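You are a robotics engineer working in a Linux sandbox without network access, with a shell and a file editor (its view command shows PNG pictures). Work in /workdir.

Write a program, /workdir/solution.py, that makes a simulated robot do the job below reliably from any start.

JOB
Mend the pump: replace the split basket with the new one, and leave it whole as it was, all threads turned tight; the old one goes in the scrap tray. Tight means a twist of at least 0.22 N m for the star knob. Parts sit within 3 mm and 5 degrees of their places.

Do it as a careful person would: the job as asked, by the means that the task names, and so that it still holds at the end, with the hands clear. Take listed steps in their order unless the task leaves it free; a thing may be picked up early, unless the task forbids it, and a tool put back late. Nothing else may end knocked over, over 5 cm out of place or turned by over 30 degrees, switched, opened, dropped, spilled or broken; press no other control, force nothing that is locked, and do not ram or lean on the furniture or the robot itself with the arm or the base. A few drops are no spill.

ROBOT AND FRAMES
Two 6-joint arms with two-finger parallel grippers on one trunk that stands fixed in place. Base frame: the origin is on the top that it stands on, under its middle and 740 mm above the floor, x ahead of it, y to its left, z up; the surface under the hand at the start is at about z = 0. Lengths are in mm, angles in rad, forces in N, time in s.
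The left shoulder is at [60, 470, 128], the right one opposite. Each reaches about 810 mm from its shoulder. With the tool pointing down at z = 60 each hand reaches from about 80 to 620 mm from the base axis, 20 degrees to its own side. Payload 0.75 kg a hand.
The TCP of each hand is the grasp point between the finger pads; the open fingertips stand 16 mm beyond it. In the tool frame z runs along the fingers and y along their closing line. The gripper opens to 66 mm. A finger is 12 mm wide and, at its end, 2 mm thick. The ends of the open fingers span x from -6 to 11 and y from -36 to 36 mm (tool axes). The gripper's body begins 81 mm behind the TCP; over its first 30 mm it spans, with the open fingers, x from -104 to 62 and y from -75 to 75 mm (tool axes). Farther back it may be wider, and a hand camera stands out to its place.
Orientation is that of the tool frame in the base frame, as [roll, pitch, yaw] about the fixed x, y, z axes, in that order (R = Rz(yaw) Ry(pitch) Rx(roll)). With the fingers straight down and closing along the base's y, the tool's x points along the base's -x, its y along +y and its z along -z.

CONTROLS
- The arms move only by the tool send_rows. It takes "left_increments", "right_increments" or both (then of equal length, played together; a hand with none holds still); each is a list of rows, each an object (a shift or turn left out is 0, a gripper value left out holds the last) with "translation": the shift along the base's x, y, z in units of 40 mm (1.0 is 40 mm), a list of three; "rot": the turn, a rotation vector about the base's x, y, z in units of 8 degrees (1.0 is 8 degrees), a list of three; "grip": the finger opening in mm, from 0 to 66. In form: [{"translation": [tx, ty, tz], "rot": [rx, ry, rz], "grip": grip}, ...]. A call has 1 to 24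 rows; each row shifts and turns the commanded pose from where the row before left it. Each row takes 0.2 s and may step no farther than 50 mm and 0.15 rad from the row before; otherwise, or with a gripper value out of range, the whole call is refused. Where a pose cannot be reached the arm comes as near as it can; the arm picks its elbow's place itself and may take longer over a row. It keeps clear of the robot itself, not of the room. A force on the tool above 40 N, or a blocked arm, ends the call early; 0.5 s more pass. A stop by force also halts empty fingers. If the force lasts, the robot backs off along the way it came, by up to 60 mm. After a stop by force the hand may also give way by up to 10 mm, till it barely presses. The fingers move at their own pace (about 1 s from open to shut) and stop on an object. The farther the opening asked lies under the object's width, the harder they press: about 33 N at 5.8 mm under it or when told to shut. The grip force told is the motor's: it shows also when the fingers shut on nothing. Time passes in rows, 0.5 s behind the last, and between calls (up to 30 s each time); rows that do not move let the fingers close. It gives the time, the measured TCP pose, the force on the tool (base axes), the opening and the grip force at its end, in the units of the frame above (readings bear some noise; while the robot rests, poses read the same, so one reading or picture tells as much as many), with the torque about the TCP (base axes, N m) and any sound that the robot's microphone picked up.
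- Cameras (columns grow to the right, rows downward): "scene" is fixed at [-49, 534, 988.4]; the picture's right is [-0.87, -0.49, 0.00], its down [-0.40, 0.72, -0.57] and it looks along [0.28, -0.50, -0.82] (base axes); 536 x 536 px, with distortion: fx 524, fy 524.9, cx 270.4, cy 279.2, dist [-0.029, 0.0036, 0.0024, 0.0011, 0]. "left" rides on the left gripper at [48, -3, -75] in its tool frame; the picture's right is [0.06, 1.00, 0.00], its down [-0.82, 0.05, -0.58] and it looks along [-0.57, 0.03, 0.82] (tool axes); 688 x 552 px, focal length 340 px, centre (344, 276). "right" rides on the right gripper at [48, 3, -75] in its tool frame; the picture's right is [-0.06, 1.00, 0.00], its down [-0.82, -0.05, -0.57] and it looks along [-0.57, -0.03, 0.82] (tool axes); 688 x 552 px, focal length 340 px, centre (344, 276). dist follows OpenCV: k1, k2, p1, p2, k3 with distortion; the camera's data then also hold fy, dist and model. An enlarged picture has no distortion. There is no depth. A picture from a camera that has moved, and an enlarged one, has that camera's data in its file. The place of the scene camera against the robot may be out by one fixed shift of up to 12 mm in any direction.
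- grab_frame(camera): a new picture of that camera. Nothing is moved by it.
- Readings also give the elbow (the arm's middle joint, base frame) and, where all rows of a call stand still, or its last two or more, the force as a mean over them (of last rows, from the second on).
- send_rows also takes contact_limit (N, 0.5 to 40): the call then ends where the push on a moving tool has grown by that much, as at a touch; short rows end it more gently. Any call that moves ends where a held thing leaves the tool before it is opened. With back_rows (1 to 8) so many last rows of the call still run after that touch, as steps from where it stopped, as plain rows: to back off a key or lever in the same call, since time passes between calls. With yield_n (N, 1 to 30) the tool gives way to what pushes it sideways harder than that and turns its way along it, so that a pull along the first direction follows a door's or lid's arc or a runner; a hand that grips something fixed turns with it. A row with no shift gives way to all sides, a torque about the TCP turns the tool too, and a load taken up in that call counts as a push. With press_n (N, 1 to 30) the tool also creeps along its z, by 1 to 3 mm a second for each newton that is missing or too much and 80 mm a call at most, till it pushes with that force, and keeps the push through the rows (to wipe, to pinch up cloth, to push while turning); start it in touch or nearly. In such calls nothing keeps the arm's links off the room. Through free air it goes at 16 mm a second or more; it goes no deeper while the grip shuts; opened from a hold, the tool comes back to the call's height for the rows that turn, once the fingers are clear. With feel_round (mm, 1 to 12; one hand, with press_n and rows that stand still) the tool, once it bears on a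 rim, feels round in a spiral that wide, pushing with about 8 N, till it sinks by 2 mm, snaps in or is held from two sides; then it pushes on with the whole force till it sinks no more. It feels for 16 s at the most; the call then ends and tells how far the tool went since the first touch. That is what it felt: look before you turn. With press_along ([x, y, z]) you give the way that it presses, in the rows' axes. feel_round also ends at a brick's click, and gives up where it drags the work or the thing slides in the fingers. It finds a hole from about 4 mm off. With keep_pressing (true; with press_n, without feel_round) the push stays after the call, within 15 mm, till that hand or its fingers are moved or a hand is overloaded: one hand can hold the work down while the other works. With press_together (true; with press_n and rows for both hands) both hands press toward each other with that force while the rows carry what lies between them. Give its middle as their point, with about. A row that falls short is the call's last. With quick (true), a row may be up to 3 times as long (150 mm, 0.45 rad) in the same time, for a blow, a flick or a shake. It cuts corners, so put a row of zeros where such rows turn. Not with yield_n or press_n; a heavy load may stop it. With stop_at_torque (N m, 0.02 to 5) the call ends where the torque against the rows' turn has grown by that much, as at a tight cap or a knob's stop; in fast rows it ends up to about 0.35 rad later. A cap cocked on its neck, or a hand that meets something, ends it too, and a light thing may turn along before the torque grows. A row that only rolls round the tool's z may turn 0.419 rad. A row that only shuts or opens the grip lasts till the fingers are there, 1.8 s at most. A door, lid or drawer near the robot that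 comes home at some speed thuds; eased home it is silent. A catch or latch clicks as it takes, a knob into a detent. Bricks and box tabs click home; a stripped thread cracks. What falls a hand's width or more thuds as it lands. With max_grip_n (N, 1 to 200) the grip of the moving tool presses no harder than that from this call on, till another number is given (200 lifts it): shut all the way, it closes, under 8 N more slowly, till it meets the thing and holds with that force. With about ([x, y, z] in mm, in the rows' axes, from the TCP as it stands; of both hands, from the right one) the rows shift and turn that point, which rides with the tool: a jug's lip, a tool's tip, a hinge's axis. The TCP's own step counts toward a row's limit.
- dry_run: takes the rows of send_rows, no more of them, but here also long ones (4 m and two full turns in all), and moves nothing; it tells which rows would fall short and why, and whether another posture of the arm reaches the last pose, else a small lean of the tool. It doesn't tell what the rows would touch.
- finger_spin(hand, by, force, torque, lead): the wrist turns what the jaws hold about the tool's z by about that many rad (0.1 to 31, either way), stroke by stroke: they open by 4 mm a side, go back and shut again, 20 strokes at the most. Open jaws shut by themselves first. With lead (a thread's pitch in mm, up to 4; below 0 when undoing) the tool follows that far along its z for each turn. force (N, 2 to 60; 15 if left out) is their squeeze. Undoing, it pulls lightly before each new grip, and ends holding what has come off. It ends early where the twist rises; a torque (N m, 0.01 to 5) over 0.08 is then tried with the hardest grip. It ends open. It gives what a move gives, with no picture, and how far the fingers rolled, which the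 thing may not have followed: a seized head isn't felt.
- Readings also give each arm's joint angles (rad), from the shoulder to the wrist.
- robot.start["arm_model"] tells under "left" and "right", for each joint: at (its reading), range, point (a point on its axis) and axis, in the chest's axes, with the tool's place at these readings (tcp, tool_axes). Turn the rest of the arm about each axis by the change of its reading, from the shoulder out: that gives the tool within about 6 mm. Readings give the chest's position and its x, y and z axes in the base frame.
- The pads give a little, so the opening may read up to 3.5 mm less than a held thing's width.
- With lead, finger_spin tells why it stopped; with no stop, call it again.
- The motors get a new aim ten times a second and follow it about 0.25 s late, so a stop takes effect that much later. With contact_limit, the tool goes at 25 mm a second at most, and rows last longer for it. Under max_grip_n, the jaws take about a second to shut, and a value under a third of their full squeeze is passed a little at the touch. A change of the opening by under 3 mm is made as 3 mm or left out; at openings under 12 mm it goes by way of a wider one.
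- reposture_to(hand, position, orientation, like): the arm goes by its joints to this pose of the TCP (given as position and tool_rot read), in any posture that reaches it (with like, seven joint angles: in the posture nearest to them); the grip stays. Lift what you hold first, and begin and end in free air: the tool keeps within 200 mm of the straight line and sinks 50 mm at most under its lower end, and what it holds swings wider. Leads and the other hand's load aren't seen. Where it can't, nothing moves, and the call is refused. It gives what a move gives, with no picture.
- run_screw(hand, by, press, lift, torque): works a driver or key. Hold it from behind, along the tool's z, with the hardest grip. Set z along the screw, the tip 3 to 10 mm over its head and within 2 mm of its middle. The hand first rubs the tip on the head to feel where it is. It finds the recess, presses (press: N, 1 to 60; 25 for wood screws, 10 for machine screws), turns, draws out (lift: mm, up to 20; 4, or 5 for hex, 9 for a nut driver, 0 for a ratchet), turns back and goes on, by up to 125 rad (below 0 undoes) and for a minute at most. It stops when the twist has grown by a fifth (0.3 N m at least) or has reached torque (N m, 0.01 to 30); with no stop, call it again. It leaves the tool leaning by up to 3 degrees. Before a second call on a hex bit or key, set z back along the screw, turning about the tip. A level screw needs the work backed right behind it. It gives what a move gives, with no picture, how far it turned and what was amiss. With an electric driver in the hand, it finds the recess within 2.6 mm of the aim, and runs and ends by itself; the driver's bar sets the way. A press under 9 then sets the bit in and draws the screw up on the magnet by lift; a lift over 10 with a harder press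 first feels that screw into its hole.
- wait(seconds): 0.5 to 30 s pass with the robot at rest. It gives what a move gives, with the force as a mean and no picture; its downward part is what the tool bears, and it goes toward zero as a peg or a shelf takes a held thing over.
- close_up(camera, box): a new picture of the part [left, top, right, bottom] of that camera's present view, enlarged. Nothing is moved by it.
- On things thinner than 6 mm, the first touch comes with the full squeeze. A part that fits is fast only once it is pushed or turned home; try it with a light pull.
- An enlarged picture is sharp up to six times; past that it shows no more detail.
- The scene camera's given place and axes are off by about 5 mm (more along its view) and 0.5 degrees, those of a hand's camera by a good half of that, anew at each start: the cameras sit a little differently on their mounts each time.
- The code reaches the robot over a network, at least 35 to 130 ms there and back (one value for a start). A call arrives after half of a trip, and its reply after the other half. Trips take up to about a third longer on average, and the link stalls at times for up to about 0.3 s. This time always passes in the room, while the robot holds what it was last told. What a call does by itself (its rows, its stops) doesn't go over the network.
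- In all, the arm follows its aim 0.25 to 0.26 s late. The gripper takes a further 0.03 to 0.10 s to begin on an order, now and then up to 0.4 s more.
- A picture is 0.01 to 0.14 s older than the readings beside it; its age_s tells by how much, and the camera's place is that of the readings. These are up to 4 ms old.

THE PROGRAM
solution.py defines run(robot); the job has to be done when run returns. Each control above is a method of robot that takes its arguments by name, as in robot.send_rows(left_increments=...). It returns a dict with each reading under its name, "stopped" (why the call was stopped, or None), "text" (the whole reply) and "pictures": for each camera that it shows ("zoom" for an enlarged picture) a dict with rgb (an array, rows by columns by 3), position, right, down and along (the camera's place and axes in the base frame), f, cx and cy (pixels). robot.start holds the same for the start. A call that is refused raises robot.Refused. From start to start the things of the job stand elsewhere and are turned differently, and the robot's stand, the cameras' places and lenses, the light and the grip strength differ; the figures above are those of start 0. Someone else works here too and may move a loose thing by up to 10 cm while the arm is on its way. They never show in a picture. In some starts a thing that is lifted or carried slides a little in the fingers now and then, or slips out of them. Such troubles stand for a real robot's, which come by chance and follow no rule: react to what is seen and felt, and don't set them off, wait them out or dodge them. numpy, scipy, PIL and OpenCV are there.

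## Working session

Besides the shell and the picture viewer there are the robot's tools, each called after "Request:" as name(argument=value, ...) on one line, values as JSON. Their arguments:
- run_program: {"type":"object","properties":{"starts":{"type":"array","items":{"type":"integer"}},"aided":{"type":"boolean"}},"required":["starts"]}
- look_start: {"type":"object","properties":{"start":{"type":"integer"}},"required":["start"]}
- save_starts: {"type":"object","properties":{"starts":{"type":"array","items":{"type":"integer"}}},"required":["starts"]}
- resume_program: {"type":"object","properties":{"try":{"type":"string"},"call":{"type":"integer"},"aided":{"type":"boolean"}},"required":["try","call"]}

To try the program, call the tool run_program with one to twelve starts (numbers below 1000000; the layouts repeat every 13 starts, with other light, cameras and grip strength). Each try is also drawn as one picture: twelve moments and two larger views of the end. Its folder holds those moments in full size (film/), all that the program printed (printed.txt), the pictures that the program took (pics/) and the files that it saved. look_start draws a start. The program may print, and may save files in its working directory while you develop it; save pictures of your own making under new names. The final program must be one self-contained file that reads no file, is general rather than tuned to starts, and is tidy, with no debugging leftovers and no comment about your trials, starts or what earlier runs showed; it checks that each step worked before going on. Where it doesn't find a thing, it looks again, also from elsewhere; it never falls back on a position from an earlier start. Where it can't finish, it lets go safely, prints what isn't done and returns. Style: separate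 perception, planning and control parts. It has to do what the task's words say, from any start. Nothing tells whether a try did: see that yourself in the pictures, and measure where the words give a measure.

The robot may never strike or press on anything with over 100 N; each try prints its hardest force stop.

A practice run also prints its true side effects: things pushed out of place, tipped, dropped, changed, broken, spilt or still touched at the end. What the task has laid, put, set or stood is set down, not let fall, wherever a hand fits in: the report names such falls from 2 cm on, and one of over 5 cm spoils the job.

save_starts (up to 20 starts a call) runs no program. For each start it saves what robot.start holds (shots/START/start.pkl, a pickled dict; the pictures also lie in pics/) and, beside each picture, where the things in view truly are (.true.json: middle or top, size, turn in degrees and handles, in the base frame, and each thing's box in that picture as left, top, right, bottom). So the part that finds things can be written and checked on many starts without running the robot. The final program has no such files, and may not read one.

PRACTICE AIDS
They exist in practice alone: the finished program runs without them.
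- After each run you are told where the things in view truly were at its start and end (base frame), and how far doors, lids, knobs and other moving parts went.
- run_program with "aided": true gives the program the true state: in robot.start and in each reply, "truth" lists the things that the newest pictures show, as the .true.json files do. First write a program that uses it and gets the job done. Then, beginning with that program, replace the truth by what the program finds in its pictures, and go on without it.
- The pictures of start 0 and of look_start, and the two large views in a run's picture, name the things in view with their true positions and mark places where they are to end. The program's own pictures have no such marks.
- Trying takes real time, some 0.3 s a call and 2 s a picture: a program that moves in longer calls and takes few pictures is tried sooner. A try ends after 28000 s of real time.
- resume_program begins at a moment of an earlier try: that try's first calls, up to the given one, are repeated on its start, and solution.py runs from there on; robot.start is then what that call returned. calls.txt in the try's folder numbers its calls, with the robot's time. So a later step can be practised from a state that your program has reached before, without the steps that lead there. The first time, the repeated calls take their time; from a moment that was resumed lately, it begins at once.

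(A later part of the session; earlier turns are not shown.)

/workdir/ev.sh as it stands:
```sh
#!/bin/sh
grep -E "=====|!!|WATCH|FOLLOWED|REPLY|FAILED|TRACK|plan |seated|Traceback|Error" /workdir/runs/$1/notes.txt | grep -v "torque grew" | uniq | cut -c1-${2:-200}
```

Request:
run_program(starts=[52,53,54,55,56,57,58,59,60,61,62,63], aided=true)

```text
start 52: the program ran to its end; ended at 1533 s after 679 calls; force stops 0; side effects: none; picture: runs/027_start52/film.png
truly, at the start (base frame, mm): pool pump middle [240.0, -79.0, 117.0], turned -102.0 degrees; new basket middle [305.0, -381.0, 64.0], turned -6.0 degrees; strainer lid middle [255.0, -8.0, 184.0], turned -102.0 degrees; clamp bar middle [255.0, -8.0, 216.0], turned -12.0 degrees; star knob middle [173.0, 10.0, 237.0], turned -102.0 degrees; star knob middle [337.0, -25.0, 237.0], turned -102.0 degrees; split basket middle [255.0, -8.0, 117.0], turned -102.0 degrees; scrap tray top [300.0, 235.0, 4.0], turned -90.0 degrees; garden sliding door middle [467.0, 813.0, 394.0], slid to 1250.0 (shut 0.0, open 1250.0); scrap tray middle [300.0, 235.0, 18.0], turned -90.0 degrees; leaflet middle [529.0, 191.0, 133.0], turned -92.0 degrees
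truly, at the end (base frame, mm): pool pump middle [241.0, -80.0, 117.0], turned -103.0 degrees; new basket middle [257.0, -8.0, 117.0], turned 77.0 degrees; strainer lid middle [258.0, -8.0, 184.0], turned -102.0 degrees; clamp bar middle [257.0, -8.0, 216.0], turned -13.0 degrees; star knob middle [175.0, 9.0, 237.0], turned -111.0 degrees; star knob middle [339.0, -27.0, 237.0], turned -83.0 degrees; split basket middle [302.0, 234.0, 68.0], turned -43.0 degrees; scrap tray top [300.0, 235.0, 4.0], turned -90.0 degrees; garden sliding door middle [467.0, 813.0, 394.0], slid to 1250.0 (shut 0.0, open 1250.0); scrap tray middle [300.0, 235.0, 18.0], turned -90.0 degrees; leaflet middle [529.0, 191.0, 133.0], turned -92.0 degrees
truly, parts that move: garden sliding door slides from 0 (shut) to 1250 (open) mm: 1250 at the start, 1250 to 1250 on the way, 1250 at the end
real 1584 steps left 0

start 53: the program ran to its end; ended at 989 s after 553 calls; force stops 0; side effects: none; picture: runs/027_start53/film.png
truly, at the start (base frame, mm): pool pump middle [179.0, 27.0, 117.0], turned -92.0 degrees; new basket middle [367.0, -331.0, 64.0], turned -114.0 degrees; strainer lid middle [183.0, 100.0, 184.0], turned -92.0 degrees; clamp bar middle [183.0, 100.0, 216.0], turned -2.0 degrees; star knob middle [99.0, 103.0, 237.0], turned -92.0 degrees; star knob middle [266.0, 96.0, 237.0], turned -92.0 degrees; split basket middle [183.0, 100.0, 117.0], turned -92.0 degrees; scrap tray top [420.0, -12.0, 4.0], turned 120.0 degrees
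truly, at the end (base frame, mm): pool pump middle [179.0, 27.0, 117.0], turned -92.0 degrees; new basket middle [182.0, 99.0, 117.0], turned -92.0 degrees; strainer lid middle [182.0, 99.0, 184.0], turned -96.0 degrees; clamp bar middle [182.0, 100.0, 216.0], turned -3.0 degrees; star knob middle [98.0, 103.0, 237.0], turned -46.0 degrees; star knob middle [266.0, 96.0, 237.0], turned -73.0 degrees; split basket middle [421.0, -16.0, 68.0], turned -54.0 degrees; scrap tray top [420.0, -12.0, 4.0], turned 120.0 degrees; garden sliding door middle [567.0, 763.0, 394.0], slid to 1250.0 (shut 0.0, open 1250.0)
truly, parts that move: garden sliding door slides from 0 (shut) to 1250 (open) mm: 1250 at the start, 1250 to 1250 on the way, 1250 at the end
real 1066 steps left 0

start 54: the program ran to its end; ended at 1889 s after 743 calls; force stops 0; side effects: none; picture: runs/027_start54/film.png
truly, at the start (base frame, mm): pool pump middle [328.0, -125.0, 117.0], turned -146.0 degrees; new basket middle [263.0, -365.0, 64.0], turned 88.0 degrees; strainer lid middle [388.0, -84.0, 184.0], turned -146.0 degrees; clamp bar middle [388.0, -84.0, 216.0], turned -56.0 degrees; star knob middle [341.0, -14.0, 237.0], turned -146.0 degrees; star knob middle [436.0, -153.0, 237.0], turned -146.0 degrees; split basket middle [388.0, -84.0, 117.0], turned -146.0 degrees; scrap tray top [400.0, 185.0, 4.0], turned -90.0 degrees; garden sliding door middle [567.0, 763.0, 394.0], slid to 1250.0 (shut 0.0, open 1250.0); leaflet middle [612.0, 310.0, 133.0], turned -92.0 degrees; scrap tray middle [400.0, 185.0, 18.0], turned -90.0 degrees
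truly, at the end (base frame, mm): pool pump middle [328.0, -126.0, 117.0], turned -146.0 degrees; new basket middle [389.0, -86.0, 117.0], turned 35.0 degrees; strainer lid middle [388.0, -85.0, 184.0], turned -146.0 degrees; clamp bar middle [387.0, -85.0, 216.0], turned -56.0 degrees; star knob middle [342.0, -16.0, 237.0], turned -38.0 degrees; star knob middle [435.0, -156.0, 237.0], turned -93.0 degrees; split basket middle [403.0, 187.0, 68.0], turned -71.0 degrees; scrap tray top [400.0, 185.0, 4.0], turned -90.0 degrees; garden sliding door middle [567.0, 763.0, 394.0], slid to 1250.0 (shut 0.0, open 1250.0); leaflet middle [612.0, 310.0, 133.0], turned -92.0 degrees
truly, parts that move: garden sliding door slides from 0 (shut) to 1250 (open) mm: 1250 at the start, 1250 to 1250 on the way, 1250 at the end
real 1982 steps left 0

start 55: the program ran to its end; ended at 1332 s after 610 calls; force stops 0; side effects: none; picture: runs/027_start55/film.png
truly, at the start (base frame, mm): pool pump middle [199.0, -110.0, 117.0], turned -98.0 degrees; new basket middle [459.0, -138.0, 64.0], turned 78.0 degrees; strainer lid middle [209.0, -38.0, 184.0], turned -98.0 degrees; clamp bar middle [209.0, -38.0, 216.0], turned -8.0 degrees; star knob middle [126.0, -27.0, 237.0], turned -98.0 degrees; star knob middle [292.0, -49.0, 237.0], turned -98.0 degrees; split basket middle [209.0, -38.0, 117.0], turned -98.0 degrees; scrap tray top [431.0, 130.0, 4.0], turned 73.0 degrees; leaflet middle [644.0, 360.0, 133.0], turned -91.0 degrees
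truly, at the end (base frame, mm): pool pump middle [198.0, -112.0, 117.0], turned -97.0 degrees; new basket middle [208.0, -38.0, 117.0], turned 82.0 degrees; strainer lid middle [207.0, -40.0, 184.0], turned -97.0 degrees; clamp bar middle [207.0, -39.0, 216.0], turned -8.0 degrees; star knob middle [124.0, -29.0, 237.0], turned -23.0 degrees; star knob middle [291.0, -50.0, 237.0], turned -54.0 degrees; split basket middle [435.0, 129.0, 68.0], turned -42.0 degrees; scrap tray top [431.0, 130.0, 4.0], turned 73.0 degrees; leaflet middle [644.0, 360.0, 133.0], turned -91.0 degrees
real 1455 steps left 0

start 56: the program ran to its end; ended at 1489 s after 691 calls; force stops 0; side effects: none; picture: runs/027_start56/film.png
truly, at the start (base frame, mm): pool pump middle [236.0, -118.0, 117.0], turned -82.0 degrees; new basket middle [340.0, -390.0, 64.0], turned -94.0 degrees; strainer lid middle [226.0, -46.0, 184.0], turned -82.0 degrees; clamp bar middle [226.0, -46.0, 216.0], turned 8.0 degrees; star knob middle [143.0, -57.0, 237.0], turned -82.0 degrees; star knob middle [310.0, -35.0, 237.0], turned -82.0 degrees; split basket middle [226.0, -46.0, 117.0], turned -82.0 degrees; scrap tray top [400.0, 185.0, 4.0], turned -90.0 degrees; garden sliding door middle [567.0, 763.0, 394.0], slid to 1250.0 (shut 0.0, open 1250.0); leaflet middle [617.0, 316.0, 133.0], turned -88.0 degrees; scrap tray middle [400.0, 185.0, 18.0], turned -90.0 degrees
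truly, at the end (base frame, mm): pool pump middle [235.0, -119.0, 117.0], turned -82.0 degrees; new basket middle [225.0, -45.0, 117.0], turned 99.0 degrees; strainer lid middle [224.0, -46.0, 184.0], turned -81.0 degrees; clamp bar middle [224.0, -46.0, 216.0], turned 8.0 degrees; star knob middle [142.0, -58.0, 237.0], turned -113.0 degrees; star knob middle [308.0, -34.0, 237.0], turned -89.0 degrees; split basket middle [400.0, 186.0, 68.0], turned -40.0 degrees; garden sliding door middle [567.0, 763.0, 394.0], slid to 1250.0 (shut 0.0, open 1250.0); leaflet middle [617.0, 316.0, 133.0], turned -88.0 degrees
truly, parts that move: garden sliding door slides from 0 (shut) to 1250 (open) mm: 1250 at the start, 1250 to 1250 on the way, 1250 at the end
real 1605 steps left 0

start 57: the program ran to its end; ended at 1500 s after 704 calls; force stops 0; side effects: none; picture: runs/027_start57/film.png
truly, at the start (base frame, mm): pool pump middle [191.0, -97.0, 117.0], turned -85.0 degrees; new basket middle [431.0, -334.0, 64.0], turned -77.0 degrees; strainer lid middle [184.0, -24.0, 184.0], turned -85.0 degrees; clamp bar middle [184.0, -24.0, 216.0], turned 5.0 degrees; star knob middle [101.0, -32.0, 237.0], turned -85.0 degrees; star knob middle [268.0, -16.0, 237.0], turned -85.0 degrees; split basket middle [184.0, -24.0, 117.0], turned -85.0 degrees; scrap tray top [400.0, 185.0, 4.0], turned -90.0 degrees; garden sliding door middle [567.0, 763.0, 394.0], slid to 1250.0 (shut 0.0, open 1250.0); scrap tray middle [400.0, 185.0, 18.0], turned -90.0 degrees
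truly, at the end (base frame, mm): pool pump middle [189.0, -98.0, 117.0], turned -84.0 degrees; new basket middle [182.0, -25.0, 117.0], turned 96.0 degrees; strainer lid middle [183.0, -26.0, 184.0], turned -83.0 degrees; clamp bar middle [182.0, -26.0, 216.0], turned 5.0 degrees; star knob middle [98.0, -34.0, 237.0], turned -77.0 degrees; star knob middle [265.0, -17.0, 237.0], turned -91.0 degrees; split basket middle [402.0, 185.0, 68.0], turned -40.0 degrees; garden sliding door middle [567.0, 763.0, 394.0], slid to 1250.0 (shut 0.0, open 1250.0)
truly, parts that move: garden sliding door slides from 0 (shut) to 1250 (open) mm: 1250 at the start, 1250 to 1250 on the way, 1250 at the end
real 1614 steps left 0

start 58: the program ran to its end; ended at 1051 s after 491 calls; force stops 0; side effects: none; picture: runs/027_start58/film.png
truly, at the start (base frame, mm): pool pump middle [272.0, -103.0, 117.0], turned -85.0 degrees; new basket middle [339.0, -468.0, 64.0], turned -84.0 degrees; strainer lid middle [265.0, -30.0, 184.0], turned -85.0 degrees; clamp bar middle [265.0, -30.0, 216.0], turned 5.0 degrees; star knob middle [182.0, -38.0, 237.0], turned -85.0 degrees; star knob middle [349.0, -22.0, 237.0], turned -85.0 degrees; split basket middle [265.0, -30.0, 117.0], turned -85.0 degrees; scrap tray top [400.0, 185.0, 4.0], turned -90.0 degrees; garden sliding door middle [567.0, 763.0, 394.0], slid to 1250.0 (shut 0.0, open 1250.0); scrap tray middle [400.0, 185.0, 18.0], turned -90.0 degrees
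truly, at the end (base frame, mm): pool pump middle [272.0, -103.0, 117.0], turned -84.0 degrees; new basket middle [265.0, -30.0, 117.0], turned 96.0 degrees; strainer lid middle [266.0, -30.0, 184.0], turned -85.0 degrees; clamp bar middle [264.0, -30.0, 216.0], turned 5.0 degrees; star knob middle [260.0, -361.0, 15.0], turned -107.0 degrees; star knob middle [388.0, -267.0, 17.0], turned 171.0 degrees; split basket middle [399.0, 184.0, 68.0], turned -38.0 degrees; garden sliding door middle [567.0, 763.0, 394.0], slid to 1250.0 (shut 0.0, open 1250.0)
truly, parts that move: garden sliding door slides from 0 (shut) to 1250 (open) mm: 1250 at the start, 1250 to 1250 on the way, 1250 at the end
FAILED the star knob does not come to rest at its place
real 1076 steps left 2

start 59: the program ran to its end; ended at 1396 s after 615 calls; force stops 0; side effects: none; picture: runs/027_start59/film.png
truly, at the start (base frame, mm): pool pump middle [278.0, -112.0, 117.0], turned -39.0 degrees; new basket middle [382.0, -446.0, 64.0], turned 80.0 degrees; strainer lid middle [222.0, -66.0, 184.0], turned -39.0 degrees; clamp bar middle [222.0, -66.0, 216.0], turned 51.0 degrees; star knob middle [169.0, -131.0, 237.0], turned -39.0 degrees; star knob middle [275.0, -1.0, 237.0], turned -39.0 degrees; split basket middle [222.0, -66.0, 117.0], turned -39.0 degrees; scrap tray top [400.0, 185.0, 4.0], turned -90.0 degrees; garden sliding door middle [567.0, 763.0, 394.0], slid to 1250.0 (shut 0.0, open 1250.0); scrap tray middle [400.0, 185.0, 18.0], turned -90.0 degrees
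truly, at the end (base frame, mm): pool pump middle [277.0, -113.0, 117.0], turned -39.0 degrees; new basket middle [221.0, -67.0, 117.0], turned -39.0 degrees; strainer lid middle [220.0, -67.0, 184.0], turned -38.0 degrees; clamp bar middle [220.0, -68.0, 216.0], turned 51.0 degrees; star knob middle [168.0, -133.0, 237.0], turned 91.0 degrees; star knob middle [273.0, -2.0, 237.0], turned -46.0 degrees; split basket middle [399.0, 185.0, 68.0], turned -40.0 degrees; garden sliding door middle [567.0, 763.0, 394.0], slid to 1250.0 (shut 0.0, open 1250.0)
truly, parts that move: garden sliding door slides from 0 (shut) to 1250 (open) mm: 1250 at the start, 1250 to 1250 on the way, 1250 at the end
real 1444 steps left 0

start 60: the program ran to its end; ended at 1941 s after 779 calls; force stops 0; side effects: none; picture: runs/027_start60/film.png
truly, at the start (base frame, mm): pool pump middle [261.0, -70.0, 117.0], turned -90.0 degrees; new basket middle [76.0, -212.0, 64.0], turned 17.0 degrees; strainer lid middle [261.0, 3.0, 184.0], turned -90.0 degrees; clamp bar middle [261.0, 3.0, 216.0], turned 0.0 degrees; star knob middle [177.0, 3.0, 237.0], turned -90.0 degrees; star knob middle [345.0, 3.0, 237.0], turned -90.0 degrees; split basket middle [261.0, 3.0, 117.0], turned -90.0 degrees; scrap tray top [250.0, 235.0, 4.0], turned -90.0 degrees; leaflet middle [463.0, 339.0, 133.0], turned -87.0 degrees; garden sliding door middle [417.0, 813.0, 394.0], slid to 1250.0 (shut 0.0, open 1250.0); scrap tray middle [250.0, 235.0, 18.0], turned -90.0 degrees
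truly, at the end (base frame, mm): pool pump middle [259.0, -71.0, 117.0], turned -89.0 degrees; new basket middle [258.0, 3.0, 117.0], turned -89.0 degrees; strainer lid middle [259.0, 2.0, 184.0], turned -90.0 degrees; clamp bar middle [258.0, 3.0, 216.0], turned 1.0 degrees; star knob middle [174.0, 1.0, 237.0], turned -64.0 degrees; star knob middle [342.0, 3.0, 237.0], turned 4.0 degrees; split basket middle [251.0, 235.0, 68.0], turned -51.0 degrees; leaflet middle [463.0, 339.0, 133.0], turned -87.0 degrees; garden sliding door middle [417.0, 813.0, 394.0], slid to 1250.0 (shut 0.0, open 1250.0); scrap tray middle [250.0, 235.0, 18.0], turned -90.0 degrees
truly, parts that move: garden sliding door slides from 0 (shut) to 1250 (open) mm: 1250 at the start, 1250 to 1250 on the way, 1250 at the end
real 2090 steps left 0

start 61: the program ran to its end; ended at 966 s after 546 calls; force stops 0; side effects: none; picture: runs/027_start61/film.png
truly, at the start (base frame, mm): pool pump middle [186.0, 13.0, 117.0], turned -88.0 degrees; new basket middle [383.0, -212.0, 64.0], turned -4.0 degrees; strainer lid middle [184.0, 86.0, 184.0], turned -88.0 degrees; clamp bar middle [184.0, 86.0, 216.0], turned 2.0 degrees; star knob middle [100.0, 83.0, 237.0], turned -88.0 degrees; star knob middle [268.0, 88.0, 237.0], turned -88.0 degrees; split basket middle [184.0, 86.0, 117.0], turned -88.0 degrees; scrap tray top [400.0, 285.0, 4.0], turned -90.0 degrees; scrap tray middle [400.0, 285.0, 18.0], turned -90.0 degrees
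truly, at the end (base frame, mm): pool pump middle [186.0, 14.0, 117.0], turned -88.0 degrees; new basket middle [185.0, 87.0, 117.0], turned -88.0 degrees; strainer lid middle [184.0, 87.0, 184.0], turned -88.0 degrees; clamp bar middle [184.0, 88.0, 216.0], turned 1.0 degrees; star knob middle [100.0, 85.0, 237.0], turned -47.0 degrees; star knob middle [268.0, 90.0, 237.0], turned -71.0 degrees; split basket middle [399.0, 286.0, 68.0], turned -58.0 degrees; scrap tray top [400.0, 285.0, 4.0], turned -90.0 degrees; scrap tray middle [400.0, 285.0, 18.0], turned -90.0 degrees
truly, parts that move: garden sliding door slides from 0 (shut) to 1250 (open) mm: 1250 at the start, 1250 to 1250 on the way, 1250 at the end
real 1010 steps left 0

start 62: the program ran to its end; ended at 1117 s after 557 calls; force stops 0; side effects: none; picture: runs/027_start62/film.png
truly, at the start (base frame, mm): pool pump middle [237.0, -148.0, 117.0], turned -63.0 degrees; new basket middle [296.0, -483.0, 64.0], turned -90.0 degrees; strainer lid middle [204.0, -83.0, 184.0], turned -63.0 degrees; clamp bar middle [204.0, -83.0, 216.0], turned 27.0 degrees; star knob middle [129.0, -121.0, 237.0], turned -63.0 degrees; star knob middle [280.0, -46.0, 237.0], turned -63.0 degrees; split basket middle [204.0, -83.0, 117.0], turned -63.0 degrees; scrap tray top [400.0, 185.0, 4.0], turned -90.0 degrees; garden sliding door middle [567.0, 763.0, 394.0], slid to 1250.0 (shut 0.0, open 1250.0); scrap tray middle [400.0, 185.0, 18.0], turned -90.0 degrees; leaflet middle [624.0, 262.0, 133.0], turned -86.0 degrees
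truly, at the end (base frame, mm): pool pump middle [237.0, -149.0, 117.0], turned -63.0 degrees; new basket middle [204.0, -83.0, 117.0], turned 117.0 degrees; strainer lid middle [204.0, -84.0, 184.0], turned -63.0 degrees; clamp bar middle [204.0, -83.0, 216.0], turned 26.0 degrees; star knob middle [129.0, -121.0, 237.0], turned -26.0 degrees; star knob middle [279.0, -46.0, 237.0], turned -35.0 degrees; split basket middle [400.0, 183.0, 68.0], turned -10.0 degrees; scrap tray top [400.0, 185.0, 4.0], turned -90.0 degrees; garden sliding door middle [567.0, 763.0, 394.0], slid to 1250.0 (shut 0.0, open 1250.0)
truly, parts that move: garden sliding door slides from 0 (shut) to 1250 (open) mm: 1250 at the start, 1250 to 1250 on the way, 1250 at the end
real 1205 steps left 0

start 63: the program ran to its end; ended at 753 s after 389 calls; force stops 0; side effects: pressed on fixed panes with the arm or base; picture: runs/027_start63/film.png
truly, at the start (base frame, mm): pool pump middle [250.0, 153.0, 117.0], turned 135.0 degrees; new basket middle [-44.0, 135.0, 64.0], turned -27.0 degrees; strainer lid middle [302.0, 102.0, 184.0], turned 135.0 degrees; clamp bar middle [302.0, 102.0, 216.0], turned -135.0 degrees; star knob middle [361.0, 161.0, 237.0], turned 135.0 degrees; star knob middle [243.0, 42.0, 237.0], turned 135.0 degrees; split basket middle [302.0, 102.0, 117.0], turned 135.0 degrees; scrap tray top [0.0, -185.0, 4.0], turned 90.0 degrees
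truly, at the end (base frame, mm): pool pump middle [250.0, 153.0, 117.0], turned 135.0 degrees; new basket middle [-149.0, 123.0, 46.0], turned -70.0 degrees; strainer lid middle [338.0, 383.0, 26.0], turned -156.0 degrees; clamp bar middle [338.0, 542.0, 7.0], turned 14.0 degrees; star knob middle [419.0, 482.0, 15.0], turned -44.0 degrees; star knob middle [398.0, 263.0, 15.0], turned -95.0 degrees; split basket middle [-3.0, -186.0, 68.0], turned -107.0 degrees
FAILED the new basket is nowhere to be seen
real 709 steps left 5
```

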